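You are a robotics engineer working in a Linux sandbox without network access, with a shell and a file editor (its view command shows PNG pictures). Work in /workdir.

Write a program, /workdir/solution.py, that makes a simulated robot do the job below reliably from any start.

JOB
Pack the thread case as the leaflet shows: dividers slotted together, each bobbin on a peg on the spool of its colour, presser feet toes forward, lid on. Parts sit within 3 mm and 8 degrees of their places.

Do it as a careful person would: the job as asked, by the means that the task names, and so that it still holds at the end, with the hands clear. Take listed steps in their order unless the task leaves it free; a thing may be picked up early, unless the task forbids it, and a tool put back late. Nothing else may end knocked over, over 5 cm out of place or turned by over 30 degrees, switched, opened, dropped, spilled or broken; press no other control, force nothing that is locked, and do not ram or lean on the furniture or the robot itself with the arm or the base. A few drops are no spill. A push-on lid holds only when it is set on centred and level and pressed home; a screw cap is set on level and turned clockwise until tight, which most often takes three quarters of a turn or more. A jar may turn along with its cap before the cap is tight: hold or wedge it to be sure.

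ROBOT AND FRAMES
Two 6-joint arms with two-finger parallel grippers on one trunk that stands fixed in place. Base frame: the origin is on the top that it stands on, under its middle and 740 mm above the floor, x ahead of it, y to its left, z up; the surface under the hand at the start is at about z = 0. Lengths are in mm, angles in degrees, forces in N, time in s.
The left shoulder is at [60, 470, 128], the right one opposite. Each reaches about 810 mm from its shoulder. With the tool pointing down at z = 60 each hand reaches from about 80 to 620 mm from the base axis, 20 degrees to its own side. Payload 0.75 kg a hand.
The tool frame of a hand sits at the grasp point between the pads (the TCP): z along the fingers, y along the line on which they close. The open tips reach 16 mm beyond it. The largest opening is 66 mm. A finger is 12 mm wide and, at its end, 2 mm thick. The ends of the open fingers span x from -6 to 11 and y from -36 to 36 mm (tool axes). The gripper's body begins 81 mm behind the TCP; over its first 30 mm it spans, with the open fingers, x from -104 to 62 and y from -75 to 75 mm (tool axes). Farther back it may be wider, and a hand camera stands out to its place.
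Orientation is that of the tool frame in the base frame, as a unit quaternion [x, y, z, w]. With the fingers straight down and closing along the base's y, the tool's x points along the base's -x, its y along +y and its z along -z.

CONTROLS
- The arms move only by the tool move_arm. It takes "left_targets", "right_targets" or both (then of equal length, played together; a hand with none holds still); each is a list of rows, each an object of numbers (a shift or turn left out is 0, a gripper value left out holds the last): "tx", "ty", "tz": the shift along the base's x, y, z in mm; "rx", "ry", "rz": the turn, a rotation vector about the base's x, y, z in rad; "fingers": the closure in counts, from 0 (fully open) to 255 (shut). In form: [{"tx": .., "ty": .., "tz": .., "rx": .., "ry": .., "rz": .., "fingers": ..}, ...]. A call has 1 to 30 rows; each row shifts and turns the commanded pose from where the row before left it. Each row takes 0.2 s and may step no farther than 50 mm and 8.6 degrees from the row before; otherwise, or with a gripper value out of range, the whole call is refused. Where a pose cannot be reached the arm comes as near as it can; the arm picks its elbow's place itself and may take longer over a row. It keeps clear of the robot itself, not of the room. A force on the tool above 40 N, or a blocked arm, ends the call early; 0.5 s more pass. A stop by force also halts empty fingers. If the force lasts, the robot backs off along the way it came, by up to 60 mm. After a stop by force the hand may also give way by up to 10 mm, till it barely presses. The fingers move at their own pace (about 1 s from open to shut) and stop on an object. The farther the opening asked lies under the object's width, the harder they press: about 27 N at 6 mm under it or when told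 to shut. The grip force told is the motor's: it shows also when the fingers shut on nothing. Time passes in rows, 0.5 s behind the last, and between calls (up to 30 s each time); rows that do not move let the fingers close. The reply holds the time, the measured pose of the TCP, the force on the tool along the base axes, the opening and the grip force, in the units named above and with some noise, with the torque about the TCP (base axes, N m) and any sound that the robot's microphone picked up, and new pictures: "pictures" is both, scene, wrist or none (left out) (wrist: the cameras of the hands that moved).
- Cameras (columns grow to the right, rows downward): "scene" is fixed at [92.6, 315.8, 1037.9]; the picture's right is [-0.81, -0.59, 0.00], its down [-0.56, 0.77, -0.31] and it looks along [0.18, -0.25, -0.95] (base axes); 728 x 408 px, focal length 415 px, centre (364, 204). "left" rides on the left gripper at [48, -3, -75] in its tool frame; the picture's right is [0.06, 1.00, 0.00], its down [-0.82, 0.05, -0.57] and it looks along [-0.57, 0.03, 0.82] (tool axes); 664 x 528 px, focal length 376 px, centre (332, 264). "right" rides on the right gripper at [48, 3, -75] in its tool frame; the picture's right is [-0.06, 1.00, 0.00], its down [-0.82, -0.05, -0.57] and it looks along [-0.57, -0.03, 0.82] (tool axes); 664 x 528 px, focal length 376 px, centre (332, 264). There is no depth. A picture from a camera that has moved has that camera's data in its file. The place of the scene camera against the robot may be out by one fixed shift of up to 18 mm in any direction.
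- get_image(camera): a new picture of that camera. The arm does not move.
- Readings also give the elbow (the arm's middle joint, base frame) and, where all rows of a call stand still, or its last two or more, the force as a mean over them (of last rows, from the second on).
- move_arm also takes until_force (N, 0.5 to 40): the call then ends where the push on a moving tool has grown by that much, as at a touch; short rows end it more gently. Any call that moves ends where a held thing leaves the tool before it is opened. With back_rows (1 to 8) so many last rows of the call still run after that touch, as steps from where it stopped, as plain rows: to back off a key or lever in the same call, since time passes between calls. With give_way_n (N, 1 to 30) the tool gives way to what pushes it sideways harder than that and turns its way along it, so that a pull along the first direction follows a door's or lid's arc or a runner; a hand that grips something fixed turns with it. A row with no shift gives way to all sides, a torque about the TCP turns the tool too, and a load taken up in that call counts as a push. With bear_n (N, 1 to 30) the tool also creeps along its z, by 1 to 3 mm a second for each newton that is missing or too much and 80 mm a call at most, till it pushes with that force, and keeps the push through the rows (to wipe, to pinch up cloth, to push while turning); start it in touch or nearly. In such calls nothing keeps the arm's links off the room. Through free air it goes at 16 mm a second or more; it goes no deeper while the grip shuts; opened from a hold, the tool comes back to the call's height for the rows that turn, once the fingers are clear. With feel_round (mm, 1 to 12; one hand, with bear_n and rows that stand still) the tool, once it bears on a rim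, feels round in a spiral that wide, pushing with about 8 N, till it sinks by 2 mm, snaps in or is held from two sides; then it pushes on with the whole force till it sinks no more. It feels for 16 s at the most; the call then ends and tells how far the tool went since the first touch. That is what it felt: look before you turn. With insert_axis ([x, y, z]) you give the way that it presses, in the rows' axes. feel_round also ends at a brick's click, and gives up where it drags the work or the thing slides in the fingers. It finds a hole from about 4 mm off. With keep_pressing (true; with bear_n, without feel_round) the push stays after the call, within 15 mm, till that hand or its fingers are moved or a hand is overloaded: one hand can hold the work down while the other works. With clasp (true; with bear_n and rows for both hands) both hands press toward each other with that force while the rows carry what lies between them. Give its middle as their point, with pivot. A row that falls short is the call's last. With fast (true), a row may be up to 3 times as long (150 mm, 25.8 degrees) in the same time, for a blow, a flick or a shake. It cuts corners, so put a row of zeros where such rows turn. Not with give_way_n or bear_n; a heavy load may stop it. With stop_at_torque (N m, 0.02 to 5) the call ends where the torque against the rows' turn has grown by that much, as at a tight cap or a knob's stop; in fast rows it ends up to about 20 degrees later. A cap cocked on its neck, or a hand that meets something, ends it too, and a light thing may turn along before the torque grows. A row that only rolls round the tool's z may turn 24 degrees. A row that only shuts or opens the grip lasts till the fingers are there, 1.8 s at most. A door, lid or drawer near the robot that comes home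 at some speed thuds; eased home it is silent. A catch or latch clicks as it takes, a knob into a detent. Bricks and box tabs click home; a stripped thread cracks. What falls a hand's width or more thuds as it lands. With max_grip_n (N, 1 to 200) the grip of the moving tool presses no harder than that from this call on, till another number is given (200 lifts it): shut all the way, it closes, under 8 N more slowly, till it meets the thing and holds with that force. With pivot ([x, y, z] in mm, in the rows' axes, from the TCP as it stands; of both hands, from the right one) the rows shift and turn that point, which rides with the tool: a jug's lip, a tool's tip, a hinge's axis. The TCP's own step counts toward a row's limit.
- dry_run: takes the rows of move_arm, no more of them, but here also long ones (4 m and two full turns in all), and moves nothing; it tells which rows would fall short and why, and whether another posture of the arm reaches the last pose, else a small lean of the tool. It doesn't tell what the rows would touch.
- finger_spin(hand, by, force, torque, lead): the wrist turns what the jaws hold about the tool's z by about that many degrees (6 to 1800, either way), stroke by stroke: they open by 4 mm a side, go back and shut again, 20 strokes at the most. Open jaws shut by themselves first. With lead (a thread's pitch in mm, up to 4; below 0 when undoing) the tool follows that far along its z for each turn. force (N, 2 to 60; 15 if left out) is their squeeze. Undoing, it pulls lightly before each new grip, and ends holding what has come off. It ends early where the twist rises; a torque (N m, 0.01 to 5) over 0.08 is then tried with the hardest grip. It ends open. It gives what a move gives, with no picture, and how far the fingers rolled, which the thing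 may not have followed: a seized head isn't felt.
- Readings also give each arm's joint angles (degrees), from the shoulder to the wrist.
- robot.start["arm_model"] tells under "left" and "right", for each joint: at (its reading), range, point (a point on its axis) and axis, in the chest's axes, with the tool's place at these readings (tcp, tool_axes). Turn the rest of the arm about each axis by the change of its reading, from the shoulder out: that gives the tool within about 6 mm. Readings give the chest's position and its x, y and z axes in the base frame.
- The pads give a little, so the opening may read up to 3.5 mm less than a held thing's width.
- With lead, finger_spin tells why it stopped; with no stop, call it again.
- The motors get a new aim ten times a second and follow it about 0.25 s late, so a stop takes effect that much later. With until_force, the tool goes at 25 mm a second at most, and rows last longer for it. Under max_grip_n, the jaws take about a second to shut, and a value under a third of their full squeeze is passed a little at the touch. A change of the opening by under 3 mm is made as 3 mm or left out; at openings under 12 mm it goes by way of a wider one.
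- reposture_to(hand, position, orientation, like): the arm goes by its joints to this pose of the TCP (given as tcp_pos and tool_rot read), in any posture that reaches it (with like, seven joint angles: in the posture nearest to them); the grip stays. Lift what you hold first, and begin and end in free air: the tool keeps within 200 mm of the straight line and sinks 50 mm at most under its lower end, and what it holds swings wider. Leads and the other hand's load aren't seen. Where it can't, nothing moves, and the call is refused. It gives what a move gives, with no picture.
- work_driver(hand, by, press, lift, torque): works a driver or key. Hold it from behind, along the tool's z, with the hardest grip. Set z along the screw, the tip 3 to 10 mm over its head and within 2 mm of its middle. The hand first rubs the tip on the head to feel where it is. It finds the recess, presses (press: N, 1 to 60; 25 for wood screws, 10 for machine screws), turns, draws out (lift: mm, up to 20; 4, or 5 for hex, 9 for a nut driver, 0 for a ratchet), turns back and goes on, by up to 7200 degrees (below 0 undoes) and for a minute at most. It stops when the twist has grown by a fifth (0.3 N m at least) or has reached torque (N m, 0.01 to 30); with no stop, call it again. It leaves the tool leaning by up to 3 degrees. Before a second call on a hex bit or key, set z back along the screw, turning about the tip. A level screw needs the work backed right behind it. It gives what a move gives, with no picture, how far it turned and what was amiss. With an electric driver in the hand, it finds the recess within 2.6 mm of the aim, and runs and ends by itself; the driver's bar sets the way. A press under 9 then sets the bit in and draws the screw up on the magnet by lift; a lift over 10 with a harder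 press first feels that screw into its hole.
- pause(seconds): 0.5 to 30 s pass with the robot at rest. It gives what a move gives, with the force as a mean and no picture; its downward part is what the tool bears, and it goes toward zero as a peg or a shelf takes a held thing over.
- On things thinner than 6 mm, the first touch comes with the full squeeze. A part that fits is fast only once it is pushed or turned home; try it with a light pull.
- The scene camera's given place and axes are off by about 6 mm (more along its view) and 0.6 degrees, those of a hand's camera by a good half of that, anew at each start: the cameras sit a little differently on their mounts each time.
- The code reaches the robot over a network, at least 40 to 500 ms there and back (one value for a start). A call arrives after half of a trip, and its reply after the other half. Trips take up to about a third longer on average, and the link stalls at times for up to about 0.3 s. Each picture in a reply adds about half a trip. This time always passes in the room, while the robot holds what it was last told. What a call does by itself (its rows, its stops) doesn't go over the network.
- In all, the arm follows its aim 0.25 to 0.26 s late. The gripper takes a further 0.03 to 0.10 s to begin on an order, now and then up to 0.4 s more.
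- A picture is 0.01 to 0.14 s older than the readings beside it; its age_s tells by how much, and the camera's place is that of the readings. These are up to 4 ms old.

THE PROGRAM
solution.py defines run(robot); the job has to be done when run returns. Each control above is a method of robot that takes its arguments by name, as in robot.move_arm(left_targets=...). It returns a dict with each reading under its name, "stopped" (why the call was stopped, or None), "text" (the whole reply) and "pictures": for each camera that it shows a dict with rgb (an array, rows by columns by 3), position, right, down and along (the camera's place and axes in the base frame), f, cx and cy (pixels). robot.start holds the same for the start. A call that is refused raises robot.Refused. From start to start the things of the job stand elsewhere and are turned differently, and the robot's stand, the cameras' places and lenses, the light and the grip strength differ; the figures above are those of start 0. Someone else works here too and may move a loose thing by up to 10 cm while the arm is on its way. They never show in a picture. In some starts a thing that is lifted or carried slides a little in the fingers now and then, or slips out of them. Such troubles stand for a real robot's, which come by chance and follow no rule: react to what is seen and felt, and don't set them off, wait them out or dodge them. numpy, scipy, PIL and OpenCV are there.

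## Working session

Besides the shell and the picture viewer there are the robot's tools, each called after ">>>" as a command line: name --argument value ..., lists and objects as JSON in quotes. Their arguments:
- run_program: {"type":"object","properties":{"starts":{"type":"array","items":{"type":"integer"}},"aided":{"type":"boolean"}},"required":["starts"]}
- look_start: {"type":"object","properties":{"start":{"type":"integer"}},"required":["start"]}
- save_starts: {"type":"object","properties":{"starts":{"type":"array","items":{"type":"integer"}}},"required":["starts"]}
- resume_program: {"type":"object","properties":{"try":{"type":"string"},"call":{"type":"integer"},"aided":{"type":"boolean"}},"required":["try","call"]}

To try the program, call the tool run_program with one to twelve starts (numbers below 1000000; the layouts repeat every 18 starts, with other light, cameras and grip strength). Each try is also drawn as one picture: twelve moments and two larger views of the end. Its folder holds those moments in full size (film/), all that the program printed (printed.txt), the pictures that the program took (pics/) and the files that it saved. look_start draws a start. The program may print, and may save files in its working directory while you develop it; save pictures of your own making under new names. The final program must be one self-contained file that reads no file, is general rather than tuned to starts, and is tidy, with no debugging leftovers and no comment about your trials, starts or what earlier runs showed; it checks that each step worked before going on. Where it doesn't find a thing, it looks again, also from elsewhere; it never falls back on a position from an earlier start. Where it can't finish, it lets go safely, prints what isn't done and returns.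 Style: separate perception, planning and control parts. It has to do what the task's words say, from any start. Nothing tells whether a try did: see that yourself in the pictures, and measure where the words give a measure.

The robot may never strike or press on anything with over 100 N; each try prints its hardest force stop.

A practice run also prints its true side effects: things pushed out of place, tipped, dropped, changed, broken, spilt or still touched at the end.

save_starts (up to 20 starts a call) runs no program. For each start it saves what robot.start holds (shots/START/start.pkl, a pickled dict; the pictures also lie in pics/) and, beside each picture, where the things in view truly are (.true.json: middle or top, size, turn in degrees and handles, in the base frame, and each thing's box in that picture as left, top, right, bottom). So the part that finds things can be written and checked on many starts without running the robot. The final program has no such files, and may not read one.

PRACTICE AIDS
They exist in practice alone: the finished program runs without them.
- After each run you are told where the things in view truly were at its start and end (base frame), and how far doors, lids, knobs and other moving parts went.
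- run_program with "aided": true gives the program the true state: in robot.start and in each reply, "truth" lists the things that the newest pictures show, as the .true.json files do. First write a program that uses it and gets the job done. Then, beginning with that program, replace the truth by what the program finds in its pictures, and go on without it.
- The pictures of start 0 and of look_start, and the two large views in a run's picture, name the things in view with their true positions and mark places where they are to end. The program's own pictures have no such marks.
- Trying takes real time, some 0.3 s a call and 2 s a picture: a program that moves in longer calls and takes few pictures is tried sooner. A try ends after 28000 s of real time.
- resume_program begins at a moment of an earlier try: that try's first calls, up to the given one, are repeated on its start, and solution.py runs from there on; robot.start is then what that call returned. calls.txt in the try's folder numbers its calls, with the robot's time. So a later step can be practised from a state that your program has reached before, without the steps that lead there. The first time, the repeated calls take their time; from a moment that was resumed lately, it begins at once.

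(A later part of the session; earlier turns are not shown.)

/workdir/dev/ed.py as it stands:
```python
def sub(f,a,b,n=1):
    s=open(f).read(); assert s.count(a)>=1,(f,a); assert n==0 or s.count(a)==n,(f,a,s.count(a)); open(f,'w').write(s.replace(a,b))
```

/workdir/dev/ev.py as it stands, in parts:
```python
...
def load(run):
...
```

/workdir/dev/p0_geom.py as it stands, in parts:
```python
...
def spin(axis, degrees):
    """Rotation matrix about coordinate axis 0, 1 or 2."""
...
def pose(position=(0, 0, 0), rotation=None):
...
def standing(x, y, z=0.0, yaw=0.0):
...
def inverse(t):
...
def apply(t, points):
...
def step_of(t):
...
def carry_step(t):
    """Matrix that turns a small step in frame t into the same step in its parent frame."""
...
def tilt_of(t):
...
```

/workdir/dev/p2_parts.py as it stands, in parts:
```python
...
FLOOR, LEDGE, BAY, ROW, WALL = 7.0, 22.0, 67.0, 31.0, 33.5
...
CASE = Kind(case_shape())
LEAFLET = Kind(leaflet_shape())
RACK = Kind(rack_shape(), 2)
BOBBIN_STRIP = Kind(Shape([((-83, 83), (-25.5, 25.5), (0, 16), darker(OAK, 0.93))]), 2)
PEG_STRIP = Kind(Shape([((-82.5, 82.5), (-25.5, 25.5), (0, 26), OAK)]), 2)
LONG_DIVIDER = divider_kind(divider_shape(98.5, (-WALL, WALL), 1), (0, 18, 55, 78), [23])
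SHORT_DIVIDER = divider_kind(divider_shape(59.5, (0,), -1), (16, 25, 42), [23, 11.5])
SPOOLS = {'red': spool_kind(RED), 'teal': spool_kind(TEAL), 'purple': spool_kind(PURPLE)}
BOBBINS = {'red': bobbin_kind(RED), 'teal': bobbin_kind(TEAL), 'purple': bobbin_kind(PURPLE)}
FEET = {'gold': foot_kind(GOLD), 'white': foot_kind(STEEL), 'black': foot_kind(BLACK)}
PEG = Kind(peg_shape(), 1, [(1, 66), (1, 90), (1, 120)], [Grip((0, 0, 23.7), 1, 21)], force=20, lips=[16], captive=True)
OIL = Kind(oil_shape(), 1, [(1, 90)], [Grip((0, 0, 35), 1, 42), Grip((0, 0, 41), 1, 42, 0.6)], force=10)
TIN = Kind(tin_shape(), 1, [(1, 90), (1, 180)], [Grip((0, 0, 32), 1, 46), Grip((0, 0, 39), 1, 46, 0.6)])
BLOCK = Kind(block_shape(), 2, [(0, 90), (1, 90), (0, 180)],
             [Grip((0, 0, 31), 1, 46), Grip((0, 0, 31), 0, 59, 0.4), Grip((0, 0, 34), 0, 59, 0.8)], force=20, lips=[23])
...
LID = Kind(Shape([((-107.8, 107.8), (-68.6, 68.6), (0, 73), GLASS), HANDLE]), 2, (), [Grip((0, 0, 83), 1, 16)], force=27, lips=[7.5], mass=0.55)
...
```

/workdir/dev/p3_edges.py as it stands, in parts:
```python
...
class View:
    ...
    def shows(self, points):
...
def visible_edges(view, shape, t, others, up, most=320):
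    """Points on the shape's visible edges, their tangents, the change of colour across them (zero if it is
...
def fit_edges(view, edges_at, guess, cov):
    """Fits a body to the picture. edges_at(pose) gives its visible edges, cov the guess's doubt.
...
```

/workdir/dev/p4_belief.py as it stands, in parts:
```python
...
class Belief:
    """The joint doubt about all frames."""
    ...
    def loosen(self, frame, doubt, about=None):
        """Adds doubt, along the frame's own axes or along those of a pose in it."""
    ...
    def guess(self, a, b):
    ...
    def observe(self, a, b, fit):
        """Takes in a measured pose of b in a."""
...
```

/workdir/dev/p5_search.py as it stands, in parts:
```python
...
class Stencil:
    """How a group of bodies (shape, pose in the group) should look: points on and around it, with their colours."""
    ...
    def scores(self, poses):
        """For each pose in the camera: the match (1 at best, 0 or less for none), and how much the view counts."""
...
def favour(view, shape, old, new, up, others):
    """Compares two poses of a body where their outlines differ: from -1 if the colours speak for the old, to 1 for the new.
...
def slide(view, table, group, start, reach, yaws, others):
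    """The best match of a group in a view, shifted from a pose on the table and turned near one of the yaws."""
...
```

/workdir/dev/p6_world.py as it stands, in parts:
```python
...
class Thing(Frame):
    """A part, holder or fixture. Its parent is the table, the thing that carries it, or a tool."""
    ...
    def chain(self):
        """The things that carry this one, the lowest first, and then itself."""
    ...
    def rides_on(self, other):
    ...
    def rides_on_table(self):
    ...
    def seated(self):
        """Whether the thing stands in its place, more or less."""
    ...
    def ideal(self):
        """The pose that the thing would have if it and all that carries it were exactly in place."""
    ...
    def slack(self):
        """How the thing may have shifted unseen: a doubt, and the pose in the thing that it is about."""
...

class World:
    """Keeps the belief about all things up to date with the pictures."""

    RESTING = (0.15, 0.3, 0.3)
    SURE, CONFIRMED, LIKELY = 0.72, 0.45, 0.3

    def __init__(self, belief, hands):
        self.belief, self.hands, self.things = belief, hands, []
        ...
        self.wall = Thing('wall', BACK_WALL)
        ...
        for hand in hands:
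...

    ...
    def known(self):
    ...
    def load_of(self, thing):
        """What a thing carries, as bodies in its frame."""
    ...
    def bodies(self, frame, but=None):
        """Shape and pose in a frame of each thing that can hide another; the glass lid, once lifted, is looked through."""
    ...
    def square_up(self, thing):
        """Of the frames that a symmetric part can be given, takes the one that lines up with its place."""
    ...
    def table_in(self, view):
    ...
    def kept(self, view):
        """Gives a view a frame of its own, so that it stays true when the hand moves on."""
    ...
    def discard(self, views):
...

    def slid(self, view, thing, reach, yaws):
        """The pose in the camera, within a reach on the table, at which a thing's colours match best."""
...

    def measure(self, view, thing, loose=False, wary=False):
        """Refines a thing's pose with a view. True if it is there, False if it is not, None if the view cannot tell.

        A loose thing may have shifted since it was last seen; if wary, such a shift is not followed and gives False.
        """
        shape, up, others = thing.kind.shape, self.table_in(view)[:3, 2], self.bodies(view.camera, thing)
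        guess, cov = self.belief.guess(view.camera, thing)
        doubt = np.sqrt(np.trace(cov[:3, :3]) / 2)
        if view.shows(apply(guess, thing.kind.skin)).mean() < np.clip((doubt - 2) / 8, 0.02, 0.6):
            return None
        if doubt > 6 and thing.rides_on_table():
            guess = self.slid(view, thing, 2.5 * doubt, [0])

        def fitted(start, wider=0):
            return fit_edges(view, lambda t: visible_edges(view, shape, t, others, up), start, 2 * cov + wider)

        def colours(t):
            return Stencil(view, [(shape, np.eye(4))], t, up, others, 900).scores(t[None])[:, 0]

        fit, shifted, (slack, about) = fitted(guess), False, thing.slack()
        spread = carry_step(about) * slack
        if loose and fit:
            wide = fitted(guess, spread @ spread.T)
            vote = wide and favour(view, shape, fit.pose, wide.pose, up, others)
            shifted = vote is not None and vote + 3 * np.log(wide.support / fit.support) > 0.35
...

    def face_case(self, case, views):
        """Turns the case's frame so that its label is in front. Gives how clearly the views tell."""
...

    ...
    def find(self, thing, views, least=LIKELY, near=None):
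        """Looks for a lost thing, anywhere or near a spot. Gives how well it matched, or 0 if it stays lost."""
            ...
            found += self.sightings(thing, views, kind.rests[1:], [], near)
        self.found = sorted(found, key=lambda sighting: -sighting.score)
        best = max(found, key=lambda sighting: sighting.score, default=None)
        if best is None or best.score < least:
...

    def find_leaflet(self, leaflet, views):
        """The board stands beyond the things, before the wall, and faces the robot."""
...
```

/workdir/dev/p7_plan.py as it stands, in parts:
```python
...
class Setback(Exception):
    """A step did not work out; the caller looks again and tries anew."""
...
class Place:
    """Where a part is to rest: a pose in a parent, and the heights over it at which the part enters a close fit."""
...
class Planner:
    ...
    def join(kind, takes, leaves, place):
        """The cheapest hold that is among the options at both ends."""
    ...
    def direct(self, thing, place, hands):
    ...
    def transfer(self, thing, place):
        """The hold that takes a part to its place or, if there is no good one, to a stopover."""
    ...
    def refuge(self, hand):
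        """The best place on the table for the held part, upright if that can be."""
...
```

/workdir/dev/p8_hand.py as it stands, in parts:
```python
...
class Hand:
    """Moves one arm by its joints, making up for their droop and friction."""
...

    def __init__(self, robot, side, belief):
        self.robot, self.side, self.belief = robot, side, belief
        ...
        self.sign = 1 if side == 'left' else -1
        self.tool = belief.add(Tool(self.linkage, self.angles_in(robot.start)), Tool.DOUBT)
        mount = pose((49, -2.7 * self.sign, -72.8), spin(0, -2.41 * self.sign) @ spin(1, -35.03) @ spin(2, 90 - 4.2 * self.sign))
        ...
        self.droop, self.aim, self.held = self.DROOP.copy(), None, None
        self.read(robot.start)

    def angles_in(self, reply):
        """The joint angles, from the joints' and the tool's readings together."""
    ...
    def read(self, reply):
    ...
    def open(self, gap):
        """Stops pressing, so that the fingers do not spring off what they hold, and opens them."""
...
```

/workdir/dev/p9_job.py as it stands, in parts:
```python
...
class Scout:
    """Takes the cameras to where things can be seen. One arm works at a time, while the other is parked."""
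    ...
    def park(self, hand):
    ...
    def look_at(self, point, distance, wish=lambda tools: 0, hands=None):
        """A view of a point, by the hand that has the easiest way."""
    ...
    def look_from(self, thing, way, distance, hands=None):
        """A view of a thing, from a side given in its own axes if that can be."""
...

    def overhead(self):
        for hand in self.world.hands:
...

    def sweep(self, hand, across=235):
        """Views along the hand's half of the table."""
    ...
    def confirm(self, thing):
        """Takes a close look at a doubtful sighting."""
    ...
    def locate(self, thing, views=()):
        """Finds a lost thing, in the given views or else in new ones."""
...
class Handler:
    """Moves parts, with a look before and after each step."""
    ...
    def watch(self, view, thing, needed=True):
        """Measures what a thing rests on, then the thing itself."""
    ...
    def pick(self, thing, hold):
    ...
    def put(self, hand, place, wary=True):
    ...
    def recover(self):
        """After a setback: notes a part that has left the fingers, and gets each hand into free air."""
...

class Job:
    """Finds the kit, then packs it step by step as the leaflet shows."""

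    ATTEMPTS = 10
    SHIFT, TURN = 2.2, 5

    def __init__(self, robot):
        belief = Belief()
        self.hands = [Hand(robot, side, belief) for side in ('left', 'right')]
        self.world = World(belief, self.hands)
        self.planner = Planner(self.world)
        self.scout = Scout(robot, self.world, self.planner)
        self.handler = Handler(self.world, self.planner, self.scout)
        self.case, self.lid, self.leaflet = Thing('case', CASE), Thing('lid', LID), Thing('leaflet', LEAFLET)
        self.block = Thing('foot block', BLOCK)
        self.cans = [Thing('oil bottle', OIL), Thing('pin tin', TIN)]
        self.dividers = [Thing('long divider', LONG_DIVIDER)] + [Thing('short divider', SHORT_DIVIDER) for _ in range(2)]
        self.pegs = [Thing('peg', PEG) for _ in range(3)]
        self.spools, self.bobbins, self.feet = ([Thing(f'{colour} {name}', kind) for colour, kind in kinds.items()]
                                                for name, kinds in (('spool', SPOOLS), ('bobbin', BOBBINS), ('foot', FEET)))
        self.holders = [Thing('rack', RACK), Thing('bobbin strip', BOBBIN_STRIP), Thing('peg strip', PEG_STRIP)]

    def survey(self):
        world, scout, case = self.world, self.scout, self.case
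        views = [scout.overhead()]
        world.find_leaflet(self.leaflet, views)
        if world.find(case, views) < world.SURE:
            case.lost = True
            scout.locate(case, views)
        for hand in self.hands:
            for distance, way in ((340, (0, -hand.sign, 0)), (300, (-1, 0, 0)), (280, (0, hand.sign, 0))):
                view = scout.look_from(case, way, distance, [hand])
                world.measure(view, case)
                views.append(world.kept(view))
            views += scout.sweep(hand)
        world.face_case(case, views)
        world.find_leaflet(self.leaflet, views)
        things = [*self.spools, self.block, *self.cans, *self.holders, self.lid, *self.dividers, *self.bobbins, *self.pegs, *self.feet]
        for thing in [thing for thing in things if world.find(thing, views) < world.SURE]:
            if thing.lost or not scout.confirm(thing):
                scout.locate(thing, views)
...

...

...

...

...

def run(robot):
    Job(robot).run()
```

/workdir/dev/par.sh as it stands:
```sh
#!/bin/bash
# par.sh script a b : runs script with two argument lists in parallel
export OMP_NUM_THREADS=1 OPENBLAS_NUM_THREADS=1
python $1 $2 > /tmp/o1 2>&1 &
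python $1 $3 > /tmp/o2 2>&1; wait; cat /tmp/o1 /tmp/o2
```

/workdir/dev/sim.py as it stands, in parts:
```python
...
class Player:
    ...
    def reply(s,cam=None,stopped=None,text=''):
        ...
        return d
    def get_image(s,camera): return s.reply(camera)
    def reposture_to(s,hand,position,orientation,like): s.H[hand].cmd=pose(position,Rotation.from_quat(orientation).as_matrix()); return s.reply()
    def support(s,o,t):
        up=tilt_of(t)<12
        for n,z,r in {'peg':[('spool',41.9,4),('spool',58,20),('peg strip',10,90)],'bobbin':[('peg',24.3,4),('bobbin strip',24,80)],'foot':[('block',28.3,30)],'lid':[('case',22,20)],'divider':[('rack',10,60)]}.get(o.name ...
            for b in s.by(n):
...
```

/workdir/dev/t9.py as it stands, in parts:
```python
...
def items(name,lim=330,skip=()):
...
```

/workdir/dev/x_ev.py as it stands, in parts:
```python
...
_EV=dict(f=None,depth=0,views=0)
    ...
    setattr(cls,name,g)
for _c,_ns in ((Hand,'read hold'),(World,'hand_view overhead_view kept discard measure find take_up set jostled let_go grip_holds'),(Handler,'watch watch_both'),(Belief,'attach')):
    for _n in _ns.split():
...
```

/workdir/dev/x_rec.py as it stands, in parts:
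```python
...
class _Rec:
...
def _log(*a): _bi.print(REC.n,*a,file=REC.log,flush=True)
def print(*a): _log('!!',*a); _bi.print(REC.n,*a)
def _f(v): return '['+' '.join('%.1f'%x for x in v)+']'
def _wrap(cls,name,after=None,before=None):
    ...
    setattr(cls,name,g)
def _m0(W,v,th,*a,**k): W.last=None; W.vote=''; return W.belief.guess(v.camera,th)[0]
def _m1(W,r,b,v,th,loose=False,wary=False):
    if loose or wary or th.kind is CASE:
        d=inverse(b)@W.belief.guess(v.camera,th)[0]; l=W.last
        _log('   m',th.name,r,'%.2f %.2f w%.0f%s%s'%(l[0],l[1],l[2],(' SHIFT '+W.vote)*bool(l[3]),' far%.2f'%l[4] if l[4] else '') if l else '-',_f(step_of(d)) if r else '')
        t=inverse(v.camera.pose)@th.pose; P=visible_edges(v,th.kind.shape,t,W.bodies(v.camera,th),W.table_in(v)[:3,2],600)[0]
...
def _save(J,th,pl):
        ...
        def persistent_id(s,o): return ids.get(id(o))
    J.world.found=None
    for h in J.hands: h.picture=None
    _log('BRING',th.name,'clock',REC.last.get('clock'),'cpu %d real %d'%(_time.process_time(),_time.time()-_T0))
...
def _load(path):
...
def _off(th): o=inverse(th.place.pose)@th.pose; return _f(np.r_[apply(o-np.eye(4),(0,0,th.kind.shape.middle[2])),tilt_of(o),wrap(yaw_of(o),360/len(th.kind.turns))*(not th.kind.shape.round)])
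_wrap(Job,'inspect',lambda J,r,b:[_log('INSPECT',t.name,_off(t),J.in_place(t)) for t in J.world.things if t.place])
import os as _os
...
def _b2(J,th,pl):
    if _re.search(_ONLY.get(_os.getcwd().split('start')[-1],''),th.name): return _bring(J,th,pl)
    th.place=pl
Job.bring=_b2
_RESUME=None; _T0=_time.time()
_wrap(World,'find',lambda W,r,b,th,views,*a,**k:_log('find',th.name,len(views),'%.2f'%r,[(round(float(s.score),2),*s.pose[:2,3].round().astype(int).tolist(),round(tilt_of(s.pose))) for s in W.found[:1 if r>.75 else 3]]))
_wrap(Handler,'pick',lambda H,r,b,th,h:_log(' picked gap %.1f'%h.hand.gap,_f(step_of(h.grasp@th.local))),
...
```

```bash
cd /workdir/dev && python - <<'E'
from ed import *
s=open('p9_job.py').read()
a=s.index('class Job:')
s=s[:a]+'''class Job:
    """Finds the kit, then packs it step by step as the leaflet shows."""

    ATTEMPTS = 10
    SHIFT, TURN = 3, 8

    def __init__(self, robot):
        belief, readings = Belief(), robot.pause(seconds=0.5)
        self.hands = [Hand(robot, side, belief, readings) for side in ('left', 'right')]
        self.world = World(belief, self.hands)
        self.planner = Planner(self.world)
        self.scout = Scout(robot, self.world, self.planner)
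        self.handler = Handler(self.world, self.planner, self.scout)
        self.case, self.lid, self.leaflet = Thing('case', CASE), Thing('lid', LID), Thing('leaflet', LEAFLET)
        self.block = Thing('foot block', BLOCK)
        self.cans = [Thing('oil bottle', OIL), Thing('pin tin', TIN)]
        self.dividers = [Thing('long divider', LONG_DIVIDER)] + [Thing('short divider', SHORT_DIVIDER) for _ in range(2)]
        self.pegs = [Thing('peg', PEG) for _ in range(3)]
        self.spools, self.bobbins, self.feet = ([Thing(f'{colour} {name}', kind) for colour, kind in kinds.items()]
                                                for name, kinds in (('spool', SPOOLS), ('bobbin', BOBBINS), ('foot', FEET)))
        self.holders = [Thing('rack', RACK), Thing('bobbin strip', BOBBIN_STRIP), Thing('peg strip', PEG_STRIP)]
        self.contents = [*self.dividers, *self.spools, *self.pegs, *self.bobbins, self.block, *self.cans, *self.feet]

    def survey(self, strict):
        """Finds the case, learns each arm's errors from views of it, and takes stock of the table.

        If strict, a case that is not in the same place in all views is a setback.
        """
        world, scout, case = self.world, self.scout, self.case
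        views = [scout.overhead()]
        world.find_leaflet(self.leaflet, views)
        if world.find(case, views) < world.SURE:
            case.lost = True
            scout.locate(case, views)
        for hand in self.hands:
            for distance, way in ((340, (0, -hand.sign, 0)), (300, (-1, 0, 0)), (280, (0, hand.sign, 0))):
                view = scout.look_from(case, way, distance, [hand])
                if world.measure(view, case) is False and strict:
                    raise Setback('the case is not where it was')
                views.append(world.kept(view))
            views += scout.sweep(hand)
        for side in (-1, 1):
            if world.face_case(case, views) < world.PLAIN_LABEL:
                views.append(world.kept(scout.look_aslant(case, (0, side, 0))))
        world.face_case(case, views)
        world.find_leaflet(self.leaflet, views)
        things = [*self.spools, self.block, *self.cans, *self.holders, self.lid, *self.dividers, *self.bobbins, *self.pegs, *self.feet]
        for thing in [thing for thing in things if world.find(thing, views) < world.SURE]:
            if thing.lost or not scout.confirm(thing):
                with contextlib.suppress(Setback):
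                    scout.locate(thing, views)
        world.discard(views)

    def steps(self):
        """The leaflet's steps: parts that are alike, and their places as parent and pose."""
        case, columns = self.case, (-1, 0, 1)
        yield self.dividers[:1], [(case, standing(0, 0, FLOOR))]
        yield self.dividers[1:], [(case, standing(x, 0, FLOOR, 90)) for x in (-WALL, WALL)]
        for spool, column in zip(self.spools, columns):
            yield [spool], [(case, standing(column * BAY, ROW, FLOOR))]
        yield self.pegs, [(spool, standing(0, 0, 41.9)) for spool in self.spools]
        for bobbin, spool in zip(self.bobbins, self.spools):
            yield [bobbin], [(next(peg for peg in self.pegs if peg.place.parent is spool), standing(0, 0, 24.3))]
        yield [self.block], [(case, standing(0, -28.5, FLOOR))]
        for can, column in zip(self.cans, (-1, 1)):
            yield [can], [(case, standing(column * BAY, -ROW, FLOOR))]
        for foot, column in zip(self.feet, columns):
            yield [foot], [(self.block, standing(column * 19, 0, 28.3))]

    def in_place(self, thing, within=SHIFT):
        if thing not in self.world.known() or not thing.seated():
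            return False
        off, shape = inverse(thing.place.local) @ thing.local, thing.kind.shape
        turn = tilt_of(off) if shape.round else min(np.linalg.norm(step_of(off @ turn)[3:]) for turn in thing.kind.turns)
        share = 1 if thing.kind.captive else within / self.SHIFT + 0.25 * (thing in (*self.cans, self.lid))
        return np.linalg.norm(apply(off - np.eye(4), (0, 0, shape.middle[2]))) < share * self.SHIFT and turn < share * self.TURN * 0.7

    def advance(self, thing, attempt):
        """One go at taking a part to its place, or to a stopover on the way. After some failures it is gripped anew."""
        place, hand = thing.place, next((hand for hand in self.hands if hand.held is thing), None)
        if hand is None:
            hold = self.planner.transfer(thing, place)
            hand, place = hold.hand, hold.place
            self.handler.pick(thing, hold)
        elif attempt % 3 == 2 and thing not in self.dividers:
            place = self.planner.refuge(hand)
        self.handler.put(hand, place, wary=attempt % 3 != 1)

    def bring(self, thing, place):
        """Goes on till a part sits in its place, aiming at a good margin at first."""
        thing.place = place
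        for attempt in range(self.ATTEMPTS + 1):
            try:
                for needed in (*place.parent.chain(), *(thing.chain() if thing.parent else (*self.holders, thing))):
                    if needed.lost:
                        self.scout.locate(needed)
                if self.in_place(thing, 1.2 + 0.25 * attempt):
                    return self.world.square_up(thing)
                if attempt < self.ATTEMPTS:
                    self.advance(thing, attempt)
            except Setback as setback:
                print(setback)
                self.handler.recover()
        raise Setback(f'the {thing.name} could not be put in its place')

    def fill(self, things, spots):
        """Puts parts that are alike into their places, the hardest to handle first."""
        skyline = max(apply(other.pose, other.kind.shape.hull)[:, 2].max() for other in self.world.things if other.rides_on(self.case))
        things, places = list(things), [Place(*spot, things[0].kind.lips, skyline) for spot in spots]
        while things:
            costs = np.array([[self.planner.direct(thing, place, self.hands).cost if len(things) > 1 and not thing.lost else 0
                               for place in places] for thing in things])
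            hardest = costs.min(1).argmax()
            self.bring(things.pop(hardest), places.pop(costs[hardest].argmin()))

    def inspect(self):
        """Looks the packed case over from two sides. Gives the parts that are gone, or that stand too far off with their load."""
        verdicts = []
        for way in ((0.5, -0.85, 0), (-0.85, 0.5, 0)):
            view = self.scout.look_from(self.case, way, 260)
            self.handler.watch(view, self.case)
            verdicts.append([self.world.measure(view, thing, loose=True) for thing in self.contents])
        for thing, seen in zip(self.contents, zip(*verdicts)):
            thing.lost = thing in (*self.bobbins, *self.cans, *self.feet) and False in seen and True not in seen
        strays = [thing.chain()[1] for thing in self.contents if np.linalg.norm((thing.pose - thing.ideal())[:2, 3]) > 0.72 * self.SHIFT]
        return [thing for thing in self.contents if thing.lost or thing in strays]

    def pack(self):
        for things, spots in self.steps():
            self.fill(things, spots)
        for _ in range(2):
            try:
                faulty = self.inspect()
                for thing in faulty:
                    self.bring(thing, thing.place)
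                if not faulty:
                    break
            except Setback as setback:
                if not all(thing.seated() for thing in self.contents):
                    raise
                print(setback)
                if self.case.lost:
                    self.scout.locate(self.case)
        self.fill([self.lid], [(self.case, standing(0, 0, LEDGE))])

    def wind_up(self):
        """Sets down whatever is still held, clears the hands, and tells what is not done."""
        for hand, _ in itertools.product(sorted(self.hands, key=lambda hand: not hand.held), range(3)):
            try:
                if hand.held:
                    self.handler.put(hand, self.planner.refuge(hand), wary=False)
                self.scout.park(hand)
            except Setback:
                self.handler.recover()
        missing = [thing.name for thing in (*self.contents, self.lid) if not self.in_place(thing)]
        print('Not in place: ' + ', '.join(missing) if missing else 'The thread case is packed.')


def surveyed_job(robot):
    for attempts_left in (2, 1, 0):
        job = Job(robot)
        try:
            job.survey(strict=attempts_left > 0)
            break
        except Setback as setback:
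            print(setback)
            job.case.lost = True
    return job


def run(robot):
    job = surveyed_job(robot)
    try:
        if not job.case.lost:
            job.pack()
    except Setback as setback:
        print(setback)
    job.wind_up()
'''
open('p9_job.py','w').write(s)
sub('p9_job.py','''    def overhead(self):''','''    def look_aslant(self, case, way):
        """A low view of one of the case's long walls."""
        wall, way = apply(case.pose, np.multiply(way, 69) + (0, 0, 12)), case.pose[:3, :3] @ way
        return self.look_at(wall, 240, lambda tools: 12 * (tools[:, :3, 2] - 0.3 * tools[:, :3, 0]) @ way)

    def overhead(self):''')
sub('p8_hand.py','def __init__(self, robot, side, belief):','def __init__(self, robot, side, belief, readings):')
sub('p8_hand.py','self.angles_in(robot.start)','self.angles_in(readings)')
sub('p8_hand.py','self.read(robot.start)','self.read(readings)')
sub('p6_world.py','    SURE, CONFIRMED, LIKELY = 0.72, 0.45, 0.3\n','    SURE, CONFIRMED, LIKELY = 0.72, 0.45, 0.3\n    PLAIN_LABEL = 12\n')
# dev tail
s=open('x_rec.py').read()
a=s.index('def run(robot):')
s=s[:a]+open('x_ev.py').read()+'''_wrap(World,'face_case',lambda W,r,b,*a:_log('LABEL %.0f'%r))
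_wrap(Descent,'passes',lambda D,r,b,lip,aside,w:r or w or _log('   peck failed',_f(aside)))
_wrap(Planner,'opening',lambda P,r,b,h:_log('   opening +%.0f'%(r-h.gap)))
_survey,_run=surveyed_job,run
def surveyed_job(robot):
    global JOB
    JOB=_load(_RESUME) if _RESUME else _survey(robot)
    if REC.live: _EV['f']=open('events.pkl','wb')
    return JOB
_fill=Job.fill
def _f2(J,things,spots):
    done=[t for t in things if _RESUME and J.in_place(t)]
    left=[s for s in spots if not any(t.place.parent is s[0] and np.allclose(t.place.local,s[1]) for t in done)]
    if left: _fill(J,[t for t in things if t not in done],left)
Job.fill=_f2
def run(robot):
    global REC
    REC=_Rec(robot)
    try: _run(REC)
    except EOFError: raise
    except Exception: print(' | '.join(l.strip() for l in _tb.format_exc().splitlines() if l.strip(' ^~'))[-330:]); _log(_tb.format_exc())
    import resource as _rs
    print('pics',REC.pics,'cpu %.0f'%_time.process_time(),'real %d'%(_time.time()-_T0),'MB',_rs.getrusage(0).ru_maxrss//1000)
'''
open('x_rec.py','w').write(s)
sub('x_rec.py',"[_log('INSPECT',t.name,_off(t),J.in_place(t)) for t in J.world.things if t.place]","_log('INSPECT',*['%s%s'%(t.name[0]+t.name.split()[-1][:2],_f((t.pose-t.ideal())[:2,3])) for t in J.contents],[t.name for t in r])")
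sub('x_rec.py',"    th.place=pl\n","    th.place=pl; Job.inspect=lambda J:[]\n")
sub('sim.py',"    def get_image(s,camera)","    def pause(s,seconds): return s.reply()\n    def get_image(s,camera)")
sub('sim.py',"('spool',41.9,4),('spool',58,20)","('spool',41.9,2+3*(t[2,3]<60)),('spool',58,20)")
sub('sim.py',"[('peg',24.3,4),","[('peg',24.3,1.2+3*(t[2,3]<82)),('peg',38,11),")
E
grep -n 'class Match' -A8 p5_search.py; cat /tmp/bash_jobs.1000/5c42945e39e0/stdout; ls ../snap/*.res
```

```text
169:class Match:
170-    """How well a group of bodies fits the colours at a pose on the table, how much that counts, and in which views."""
171-
172-    def __init__(self, score, weight, t, views):
173-        self.score, self.weight, self.pose, self.views = score, weight, t, views
174-
175-
176-def slide(view, table, group, start, reach, yaws, others):
177-    """The best match of a group in a view, shifted from a pose on the table and turned near one of the yaws."""ls: cannot access '../snap/*.res': No such file or directory
```

```bash
cd /workdir/dev && cat /tmp/bash_jobs.1000/5c42945e39e0/stdout; cat > t27b.py <<'E'
import pickle,glob,numpy as np,collections
R=[r for f in glob.glob('../snap/t27_*.res') for r in pickle.load(open(f,'rb'))]
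bad={'47:%d'%n for n in (333,334,336,337,350,351,353,354,366)}|{'41:219','41:220'}
def test(sel,gain,thr,show=False):
    D=collections.defaultdict(lambda:np.zeros((3,4),int))
    for r in R:
        if r['tag'] in bad: continue
        m,c,col,e=r['fit']; C=r['C']; C=C[sel(C)]
        g=gain(C,m,c,col); i=g.argmax(); sh=g[i]>thr; err=C[i,7] if sh else e
        k=r['name'].split()[-1]; lim=2.0
        D[k][r['k']]+=(1,(sh and C[i,8]>1.2) if r['k']==0 else (not sh and e>lim),sh and err>lim,C[:,7].min()>lim and e>lim)
        if show and r['k']==0 and sh and C[i,8]>1.2: print(r['tag'],r['name'],np.round(r['fit'],2),C[i].round(2))
    T=sum(D.values()); print('FA %d/%d wrong %d | pivot miss %d wrong %d unreach %d | shift miss %d wrong %d unreach %d'%(T[0,1],T[0,0],T[0,2],*T[1,1:],*T[2,1:]))
    if show:
        for k,v in D.items(): print(k,v.tolist())
sup=lambda C,m,c:np.log((C[:,3]+.02)/(m+.02)*(C[:,4]/c)**.6)
old=lambda C,m,c,col:C[:,6]+3*sup(C,m,c)
one=lambda C:(C[:,0]==0)&(C[:,1]==0)&(C[:,2]==1)
np.set_printoptions(suppress=True,linewidth=200)
if __name__=='__main__':
  test(one,old,.35,True)
  for name,sel in (('all',lambda C:C[:,0]<9),('w1',lambda C:C[:,2]==1),('w.5',lambda C:C[:,2]<1)):
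    for gn,gain in (('old',old),('col',lambda C,m,c,col:old(C,m,c,col)+2*(C[:,5]-col)),('col4',lambda C,m,c,col:old(C,m,c,col)+4*(C[:,5]-col)),('nofav',lambda C,m,c,col:3*sup(C,m,c)+3*(C[:,5]-col))):
        for thr in (.35,.6): print(name,gn,thr,end=' '); test(sel,gain,thr)
E
python t27b.py
```

```text
47:289 gold foot [  0.23 198.     0.08   0.2 ] [  0.     0.     1.     0.32 158.     0.13   0.47   6.78   6.84]
47:305 white foot [  0.25 262.     0.2    0.87] [  0.     0.     1.     0.36 276.     0.43  -0.09   2.26   1.82]
41:45 short divider [  0.48 214.     0.53   1.83] [  0.     0.     1.     0.59 196.     0.52   0.     8.19   6.36]
41:302 pin tin [  0.63 195.     0.11   0.55] [  0.     0.     1.     0.62 214.     0.1    0.22   1.33   1.46]
FA 4/185 wrong 3 | pivot miss 24 wrong 69 unreach 89 | shift miss 21 wrong 40 unreach 57
divider [[28, 1, 1, 0], [28, 5, 18, 21], [28, 11, 12, 22]]
spool [[30, 0, 0, 0], [30, 1, 6, 7], [30, 0, 1, 1]]
peg [[24, 0, 0, 0], [24, 5, 8, 13], [24, 2, 5, 6]]
bobbin [[28, 0, 0, 0], [28, 5, 9, 12], [28, 2, 4, 6]]
block [[14, 0, 0, 0], [14, 0, 4, 4], [14, 0, 1, 1]]
bottle [[10, 0, 0, 0], [10, 1, 3, 4], [10, 0, 2, 2]]
tin [[11, 1, 0, 0], [11, 2, 3, 5], [11, 0, 2, 2]]
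foot [[34, 2, 2, 0], [34, 5, 17, 22], [34, 5, 12, 15]]
lid [[6, 0, 0, 0], [6, 0, 1, 1], [6, 1, 1, 2]]
all old 0.35 FA 15/185 wrong 12 | pivot miss 4 wrong 30 unreach 8 | shift miss 9 wrong 39 unreach 24
all old 0.6 FA 6/185 wrong 5 | pivot miss 9 wrong 29 unreach 8 | shift miss 15 wrong 33 unreach 24
all col 0.35 FA 14/185 wrong 12 | pivot miss 3 wrong 30 unreach 8 | shift miss 10 wrong 36 unreach 24
all col 0.6 FA 6/185 wrong 5 | pivot miss 8 wrong 29 unreach 8 | shift miss 15 wrong 32 unreach 24
all col4 0.35 FA 16/185 wrong 13 | pivot miss 4 wrong 32 unreach 8 | shift miss 8 wrong 35 unreach 24
all col4 0.6 FA 7/185 wrong 6 | pivot miss 9 wrong 30 unreach 8 | shift miss 13 wrong 31 unreach 24
all nofav 0.35 FA 12/185 wrong 11 | pivot miss 8 wrong 26 unreach 8 | shift miss 15 wrong 30 unreach 24
all nofav 0.6 FA 5/185 wrong 4 | pivot miss 13 wrong 25 unreach 8 | shift miss 32 wrong 23 unreach 24
w1 old 0.35 FA 13/185 wrong 10 | pivot miss 5 wrong 32 unreach 17 | shift miss 9 wrong 39 unreach 27
w1 old 0.6 FA 5/185 wrong 5 | pivot miss 11 wrong 30 unreach 17 | shift miss 16 wrong 32 unreach 27
w1 col 0.35 FA 13/185 wrong 11 | pivot miss 5 wrong 30 unreach 17 | shift miss 11 wrong 34 unreach 27
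w1 col 0.6 FA 4/185 wrong 4 | pivot miss 11 wrong 28 unreach 17 | shift miss 16 wrong 31 unreach 27
w1 col4 0.35 FA 15/185 wrong 12 | pivot miss 5 wrong 32 unreach 17 | shift miss 8 wrong 33 unreach 27
w1 col4 0.6 FA 5/185 wrong 5 | pivot miss 10 wrong 30 unreach 17 | shift miss 13 wrong 29 unreach 27
w1 nofav 0.35 FA 11/185 wrong 10 | pivot miss 9 wrong 28 unreach 17 | shift miss 18 wrong 27 unreach 27
w1 nofav 0.6 FA 3/185 wrong 3 | pivot miss 13 wrong 27 unreach 17 | shift miss 32 wrong 22 unreach 27
w.5 old 0.35 FA 10/185 wrong 9 | pivot miss 5 wrong 34 unreach 19 | shift miss 12 wrong 34 unreach 34
w.5 old 0.6 FA 4/185 wrong 3 | pivot miss 11 wrong 32 unreach 19 | shift miss 17 wrong 32 unreach 34
w.5 col 0.35 FA 8/185 wrong 6 | pivot miss 4 wrong 31 unreach 19 | shift miss 12 wrong 35 unreach 34
w.5 col 0.6 FA 4/185 wrong 3 | pivot miss 8 wrong 30 unreach 19 | shift miss 16 wrong 33 unreach 34
w.5 col4 0.35 FA 10/185 wrong 6 | pivot miss 4 wrong 29 unreach 19 | shift miss 11 wrong 34 unreach 34
w.5 col4 0.6 FA 5/185 wrong 4 | pivot miss 9 wrong 27 unreach 19 | shift miss 15 wrong 32 unreach 34
w.5 nofav 0.35 FA 6/185 wrong 5 | pivot miss 9 wrong 26 unreach 19 | shift miss 19 wrong 31 unreach 34
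w.5 nofav 0.6 FA 4/185 wrong 3 | pivot miss 14 wrong 24 unreach 19 | shift miss 33 wrong 25 unreach 34
```

```bash
cd /workdir/dev && python - <<'E'
from ed import *
s=open('p6_world.py').read()
a=s.index('    def slid(self, view'); b=s.index('    def face_case(')
s=s[:a]+'''    def measure(self, view, thing, loose=False, wary=False):
        """Refines a thing's pose with a view. True if it is there, False if it is not, None if the view cannot tell.

        A loose thing may have shifted since it was last seen; if wary, such a shift is not followed and gives False.
        """
        probe = Probe(self, view, thing)
        if not probe.in_view():
            return None
        near = probe.nearest()
        fit = loose and near and probe.shifted(near) or near
        shifted = fit is not near
        match, weight = probe.colours(fit.pose if fit else probe.guess)
        if not thing.rides_on_table() or any(other.kind is LID and other.parent is not self.table for other in self.things):
            match = max(match, 0.05)
        if not fit or fit.match < 0.13 or match + fit.match < np.clip(probe.doubt / 12, 0.2, 0.55) + 0.15 * shifted:
            return False if weight > 2 else None
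        if shifted and wary or loose and probe.outdone(fit, match):
            return False
        if shifted:
            self.belief.loosen(thing, *thing.slack())
        self.belief.observe(view.camera, thing, fit)
        return True

'''+s[b:]
a=s.index('class World:')
s=s[:a]+'''class Probe:
    """Compares one view with one thing, at poses in the camera's frame."""

    def __init__(self, world, view, thing):
        self.world, self.view, self.thing, self.shape = world, view, thing, thing.kind.shape
        self.up, self.others = world.table_in(view)[:3, 2], world.bodies(view.camera, thing)
        self.guess, self.cov = world.belief.guess(view.camera, thing)
        self.doubt = np.sqrt(np.trace(self.cov[:3, :3]) / 2)
        self.slack, self.about = thing.slack()

    def in_view(self):
        return self.view.shows(apply(self.guess, self.thing.kind.skin)).mean() >= np.clip((self.doubt - 2) / 8, 0.02, 0.6)

    def fitted(self, start, loose=False):
        spread = carry_step(self.about) * self.slack * loose
        return fit_edges(self.view, lambda t: visible_edges(self.view, self.shape, t, self.others, self.up),
                         start, 2 * self.cov + spread @ spread.T)

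    def colours(self, t):
        return Stencil(self.view, [(self.shape, np.eye(4))], t, self.up, self.others, 900).scores(t[None])[:, 0]

    def slid(self, reach, yaws):
        """The pose, within a reach on the table, at which the colours of the thing and its load match best."""
        world, table = self.world, self.world.table_in(self.view)
        now = inverse(world.table.pose) @ self.thing.pose
        footing = standing(*now[:2, 3])
        group = [(body, inverse(footing) @ now @ t) for body, t in [(self.shape, np.eye(4))] + world.load_of(self.thing)]
        held = [(other.kind.shape, inverse(world.table.pose) @ other.pose) for other in world.known()
                if not other.rides_on_table() and other.kind is not LID]
        return table @ slide(self.view, table, group, footing, reach, yaws, held).pose @ group[0][1]

    def nearest(self):
        """The fit where the thing is believed to be."""
        if self.doubt > 6 and self.thing.rides_on_table():
            self.guess = self.slid(2.5 * self.doubt, [0])
        return self.fitted(self.guess)

    def shifted(self, near):
        """A clearly better fit within the thing's slack, if there is one. A held part may have swung far about the pads."""
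        swings = np.multiply((0, -1.2, 1.2, -2.4, 2.4), self.slack[4]) if isinstance(self.thing.parent, Tool) else [0]
        starts = [self.guess @ self.about @ pose(rotation=spin(1, swing)) @ inverse(self.about) for swing in swings]
        best, bar = None, 2 * self.colours(near.pose)[0] + (0.6 if len(swings) > 1 else 0.4)
        for fit in filter(None, (self.fitted(start, True) for start in starts)):
            vote = favour(self.view, self.shape, near.pose, fit.pose, self.up, self.others)
            if vote is not None:
                merit = vote + 3 * np.log(fit.support / near.support) + 2 * self.colours(fit.pose)[0]
                best, bar = (fit, merit) if merit > bar else (best, bar)
        return best

    def outdone(self, fit, match):
        """Whether a large thing, which partly fits where it was even after a long shift, fits better farther off."""
        if self.shape.radius < 50 or self.thing.parent is not self.world.table:
            return False
        far = self.fitted(self.slid(110, (-20, 0, 20)), True)
        return bool(far) and far.count > fit.count / 2 and np.abs(apply(far.pose - fit.pose, self.shape.hull)).max() > 8 \\
            and far.match > fit.match and far.match + self.colours(far.pose)[0] > fit.match + match + 0.1


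'''+s[a:]
s=s.replace("        self.found = sorted(found, key=lambda sighting: -sighting.score)\n","")
open('p6_world.py','w').write(s)
sub('x_rec.py',"def _m0(W,v,th,*a,**k): W.last=None; W.vote=''; return","""_M={}
_wrap(Probe,'nearest',lambda P,r,b:_M.update(near=r))
_wrap(Probe,'shifted',lambda P,r,b,n:_M.update(wide=r))
_wrap(Probe,'colours',lambda P,r,b,t:_M.get('od') or _M.update(col=r))
_wrap(Probe,'outdone',lambda P,r,b,*a:_M.update(far=r),lambda *a:_M.update(od=1))
_FOUND=[]
_wrap(World,'sightings',lambda W,r,b,*a:_FOUND.extend(r))
def _m0(W,v,th,*a,**k): _M.clear(); return""")
sub('x_rec.py',"; l=W.last\n","; n,w=_M.get('near'),_M.get('wide')\n")
sub('x_rec.py',"""'%.2f %.2f w%.0f%s%s'%(l[0],l[1],l[2],(' SHIFT '+W.vote)*bool(l[3]),' far%.2f'%l[4] if l[4] else '') if l else '-'""",
"""'%.2f %.2f w%.0f%s%s'%((w or n).match if n else 0,*_M['col'],' SHIFT %.2f/%d>%.2f/%d'%(n.match,n.count,w.match,w.count) if w else '',' FAR'*bool(_M.get('far'))) if 'col' in _M else '-'""")
sub('x_rec.py',"for s in W.found[:1 if r>.75 else 3]]))","for s in sorted(_FOUND,key=lambda s:-s.score)[:1 if r>.75 else 3]]),lambda *a,**k:_FOUND.clear())")
sub('x_rec.py',"    J.world.found=None\n","")
sub('x_rec.py',"set jostled let_go grip_holds'),(Handler,'watch watch_both')","set jostled set_down square_up'),(Handler,'watch watch_both watch_place check')")
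E
python build.py x_rec && time ./par.sh sim.py 5 7:1:s
```

```text
2406 lines
Traceback (most recent call last):
  File "/workdir/dev/sim.py", line 128, in <module>
    for o in s.T:
             ^
NameError: name 's' is not defined. Did you mean: 'S'?
Traceback (most recent call last):
  File "/workdir/dev/sim.py", line 128, in <module>
    for o in s.T:
             ^
NameError: name 's' is not defined. Did you mean: 'S'?
real	0m57.145s
user	1m48.993s
sys	0m0.512s
```

```bash
cd /workdir/dev && wc -l p*.py sim.py x_rec.py
```

```text
   175 p0_geom.py
    75 p1_arm.py
   173 p2_parts.py
   220 p3_edges.py
   172 p4_belief.py
   235 p5_search.py
   368 p6_world.py
   234 p7_plan.py
   148 p8_hand.py
   468 p9_job.py
    15 plot.py
   130 sim.py
   136 x_rec.py
  2549 total
```

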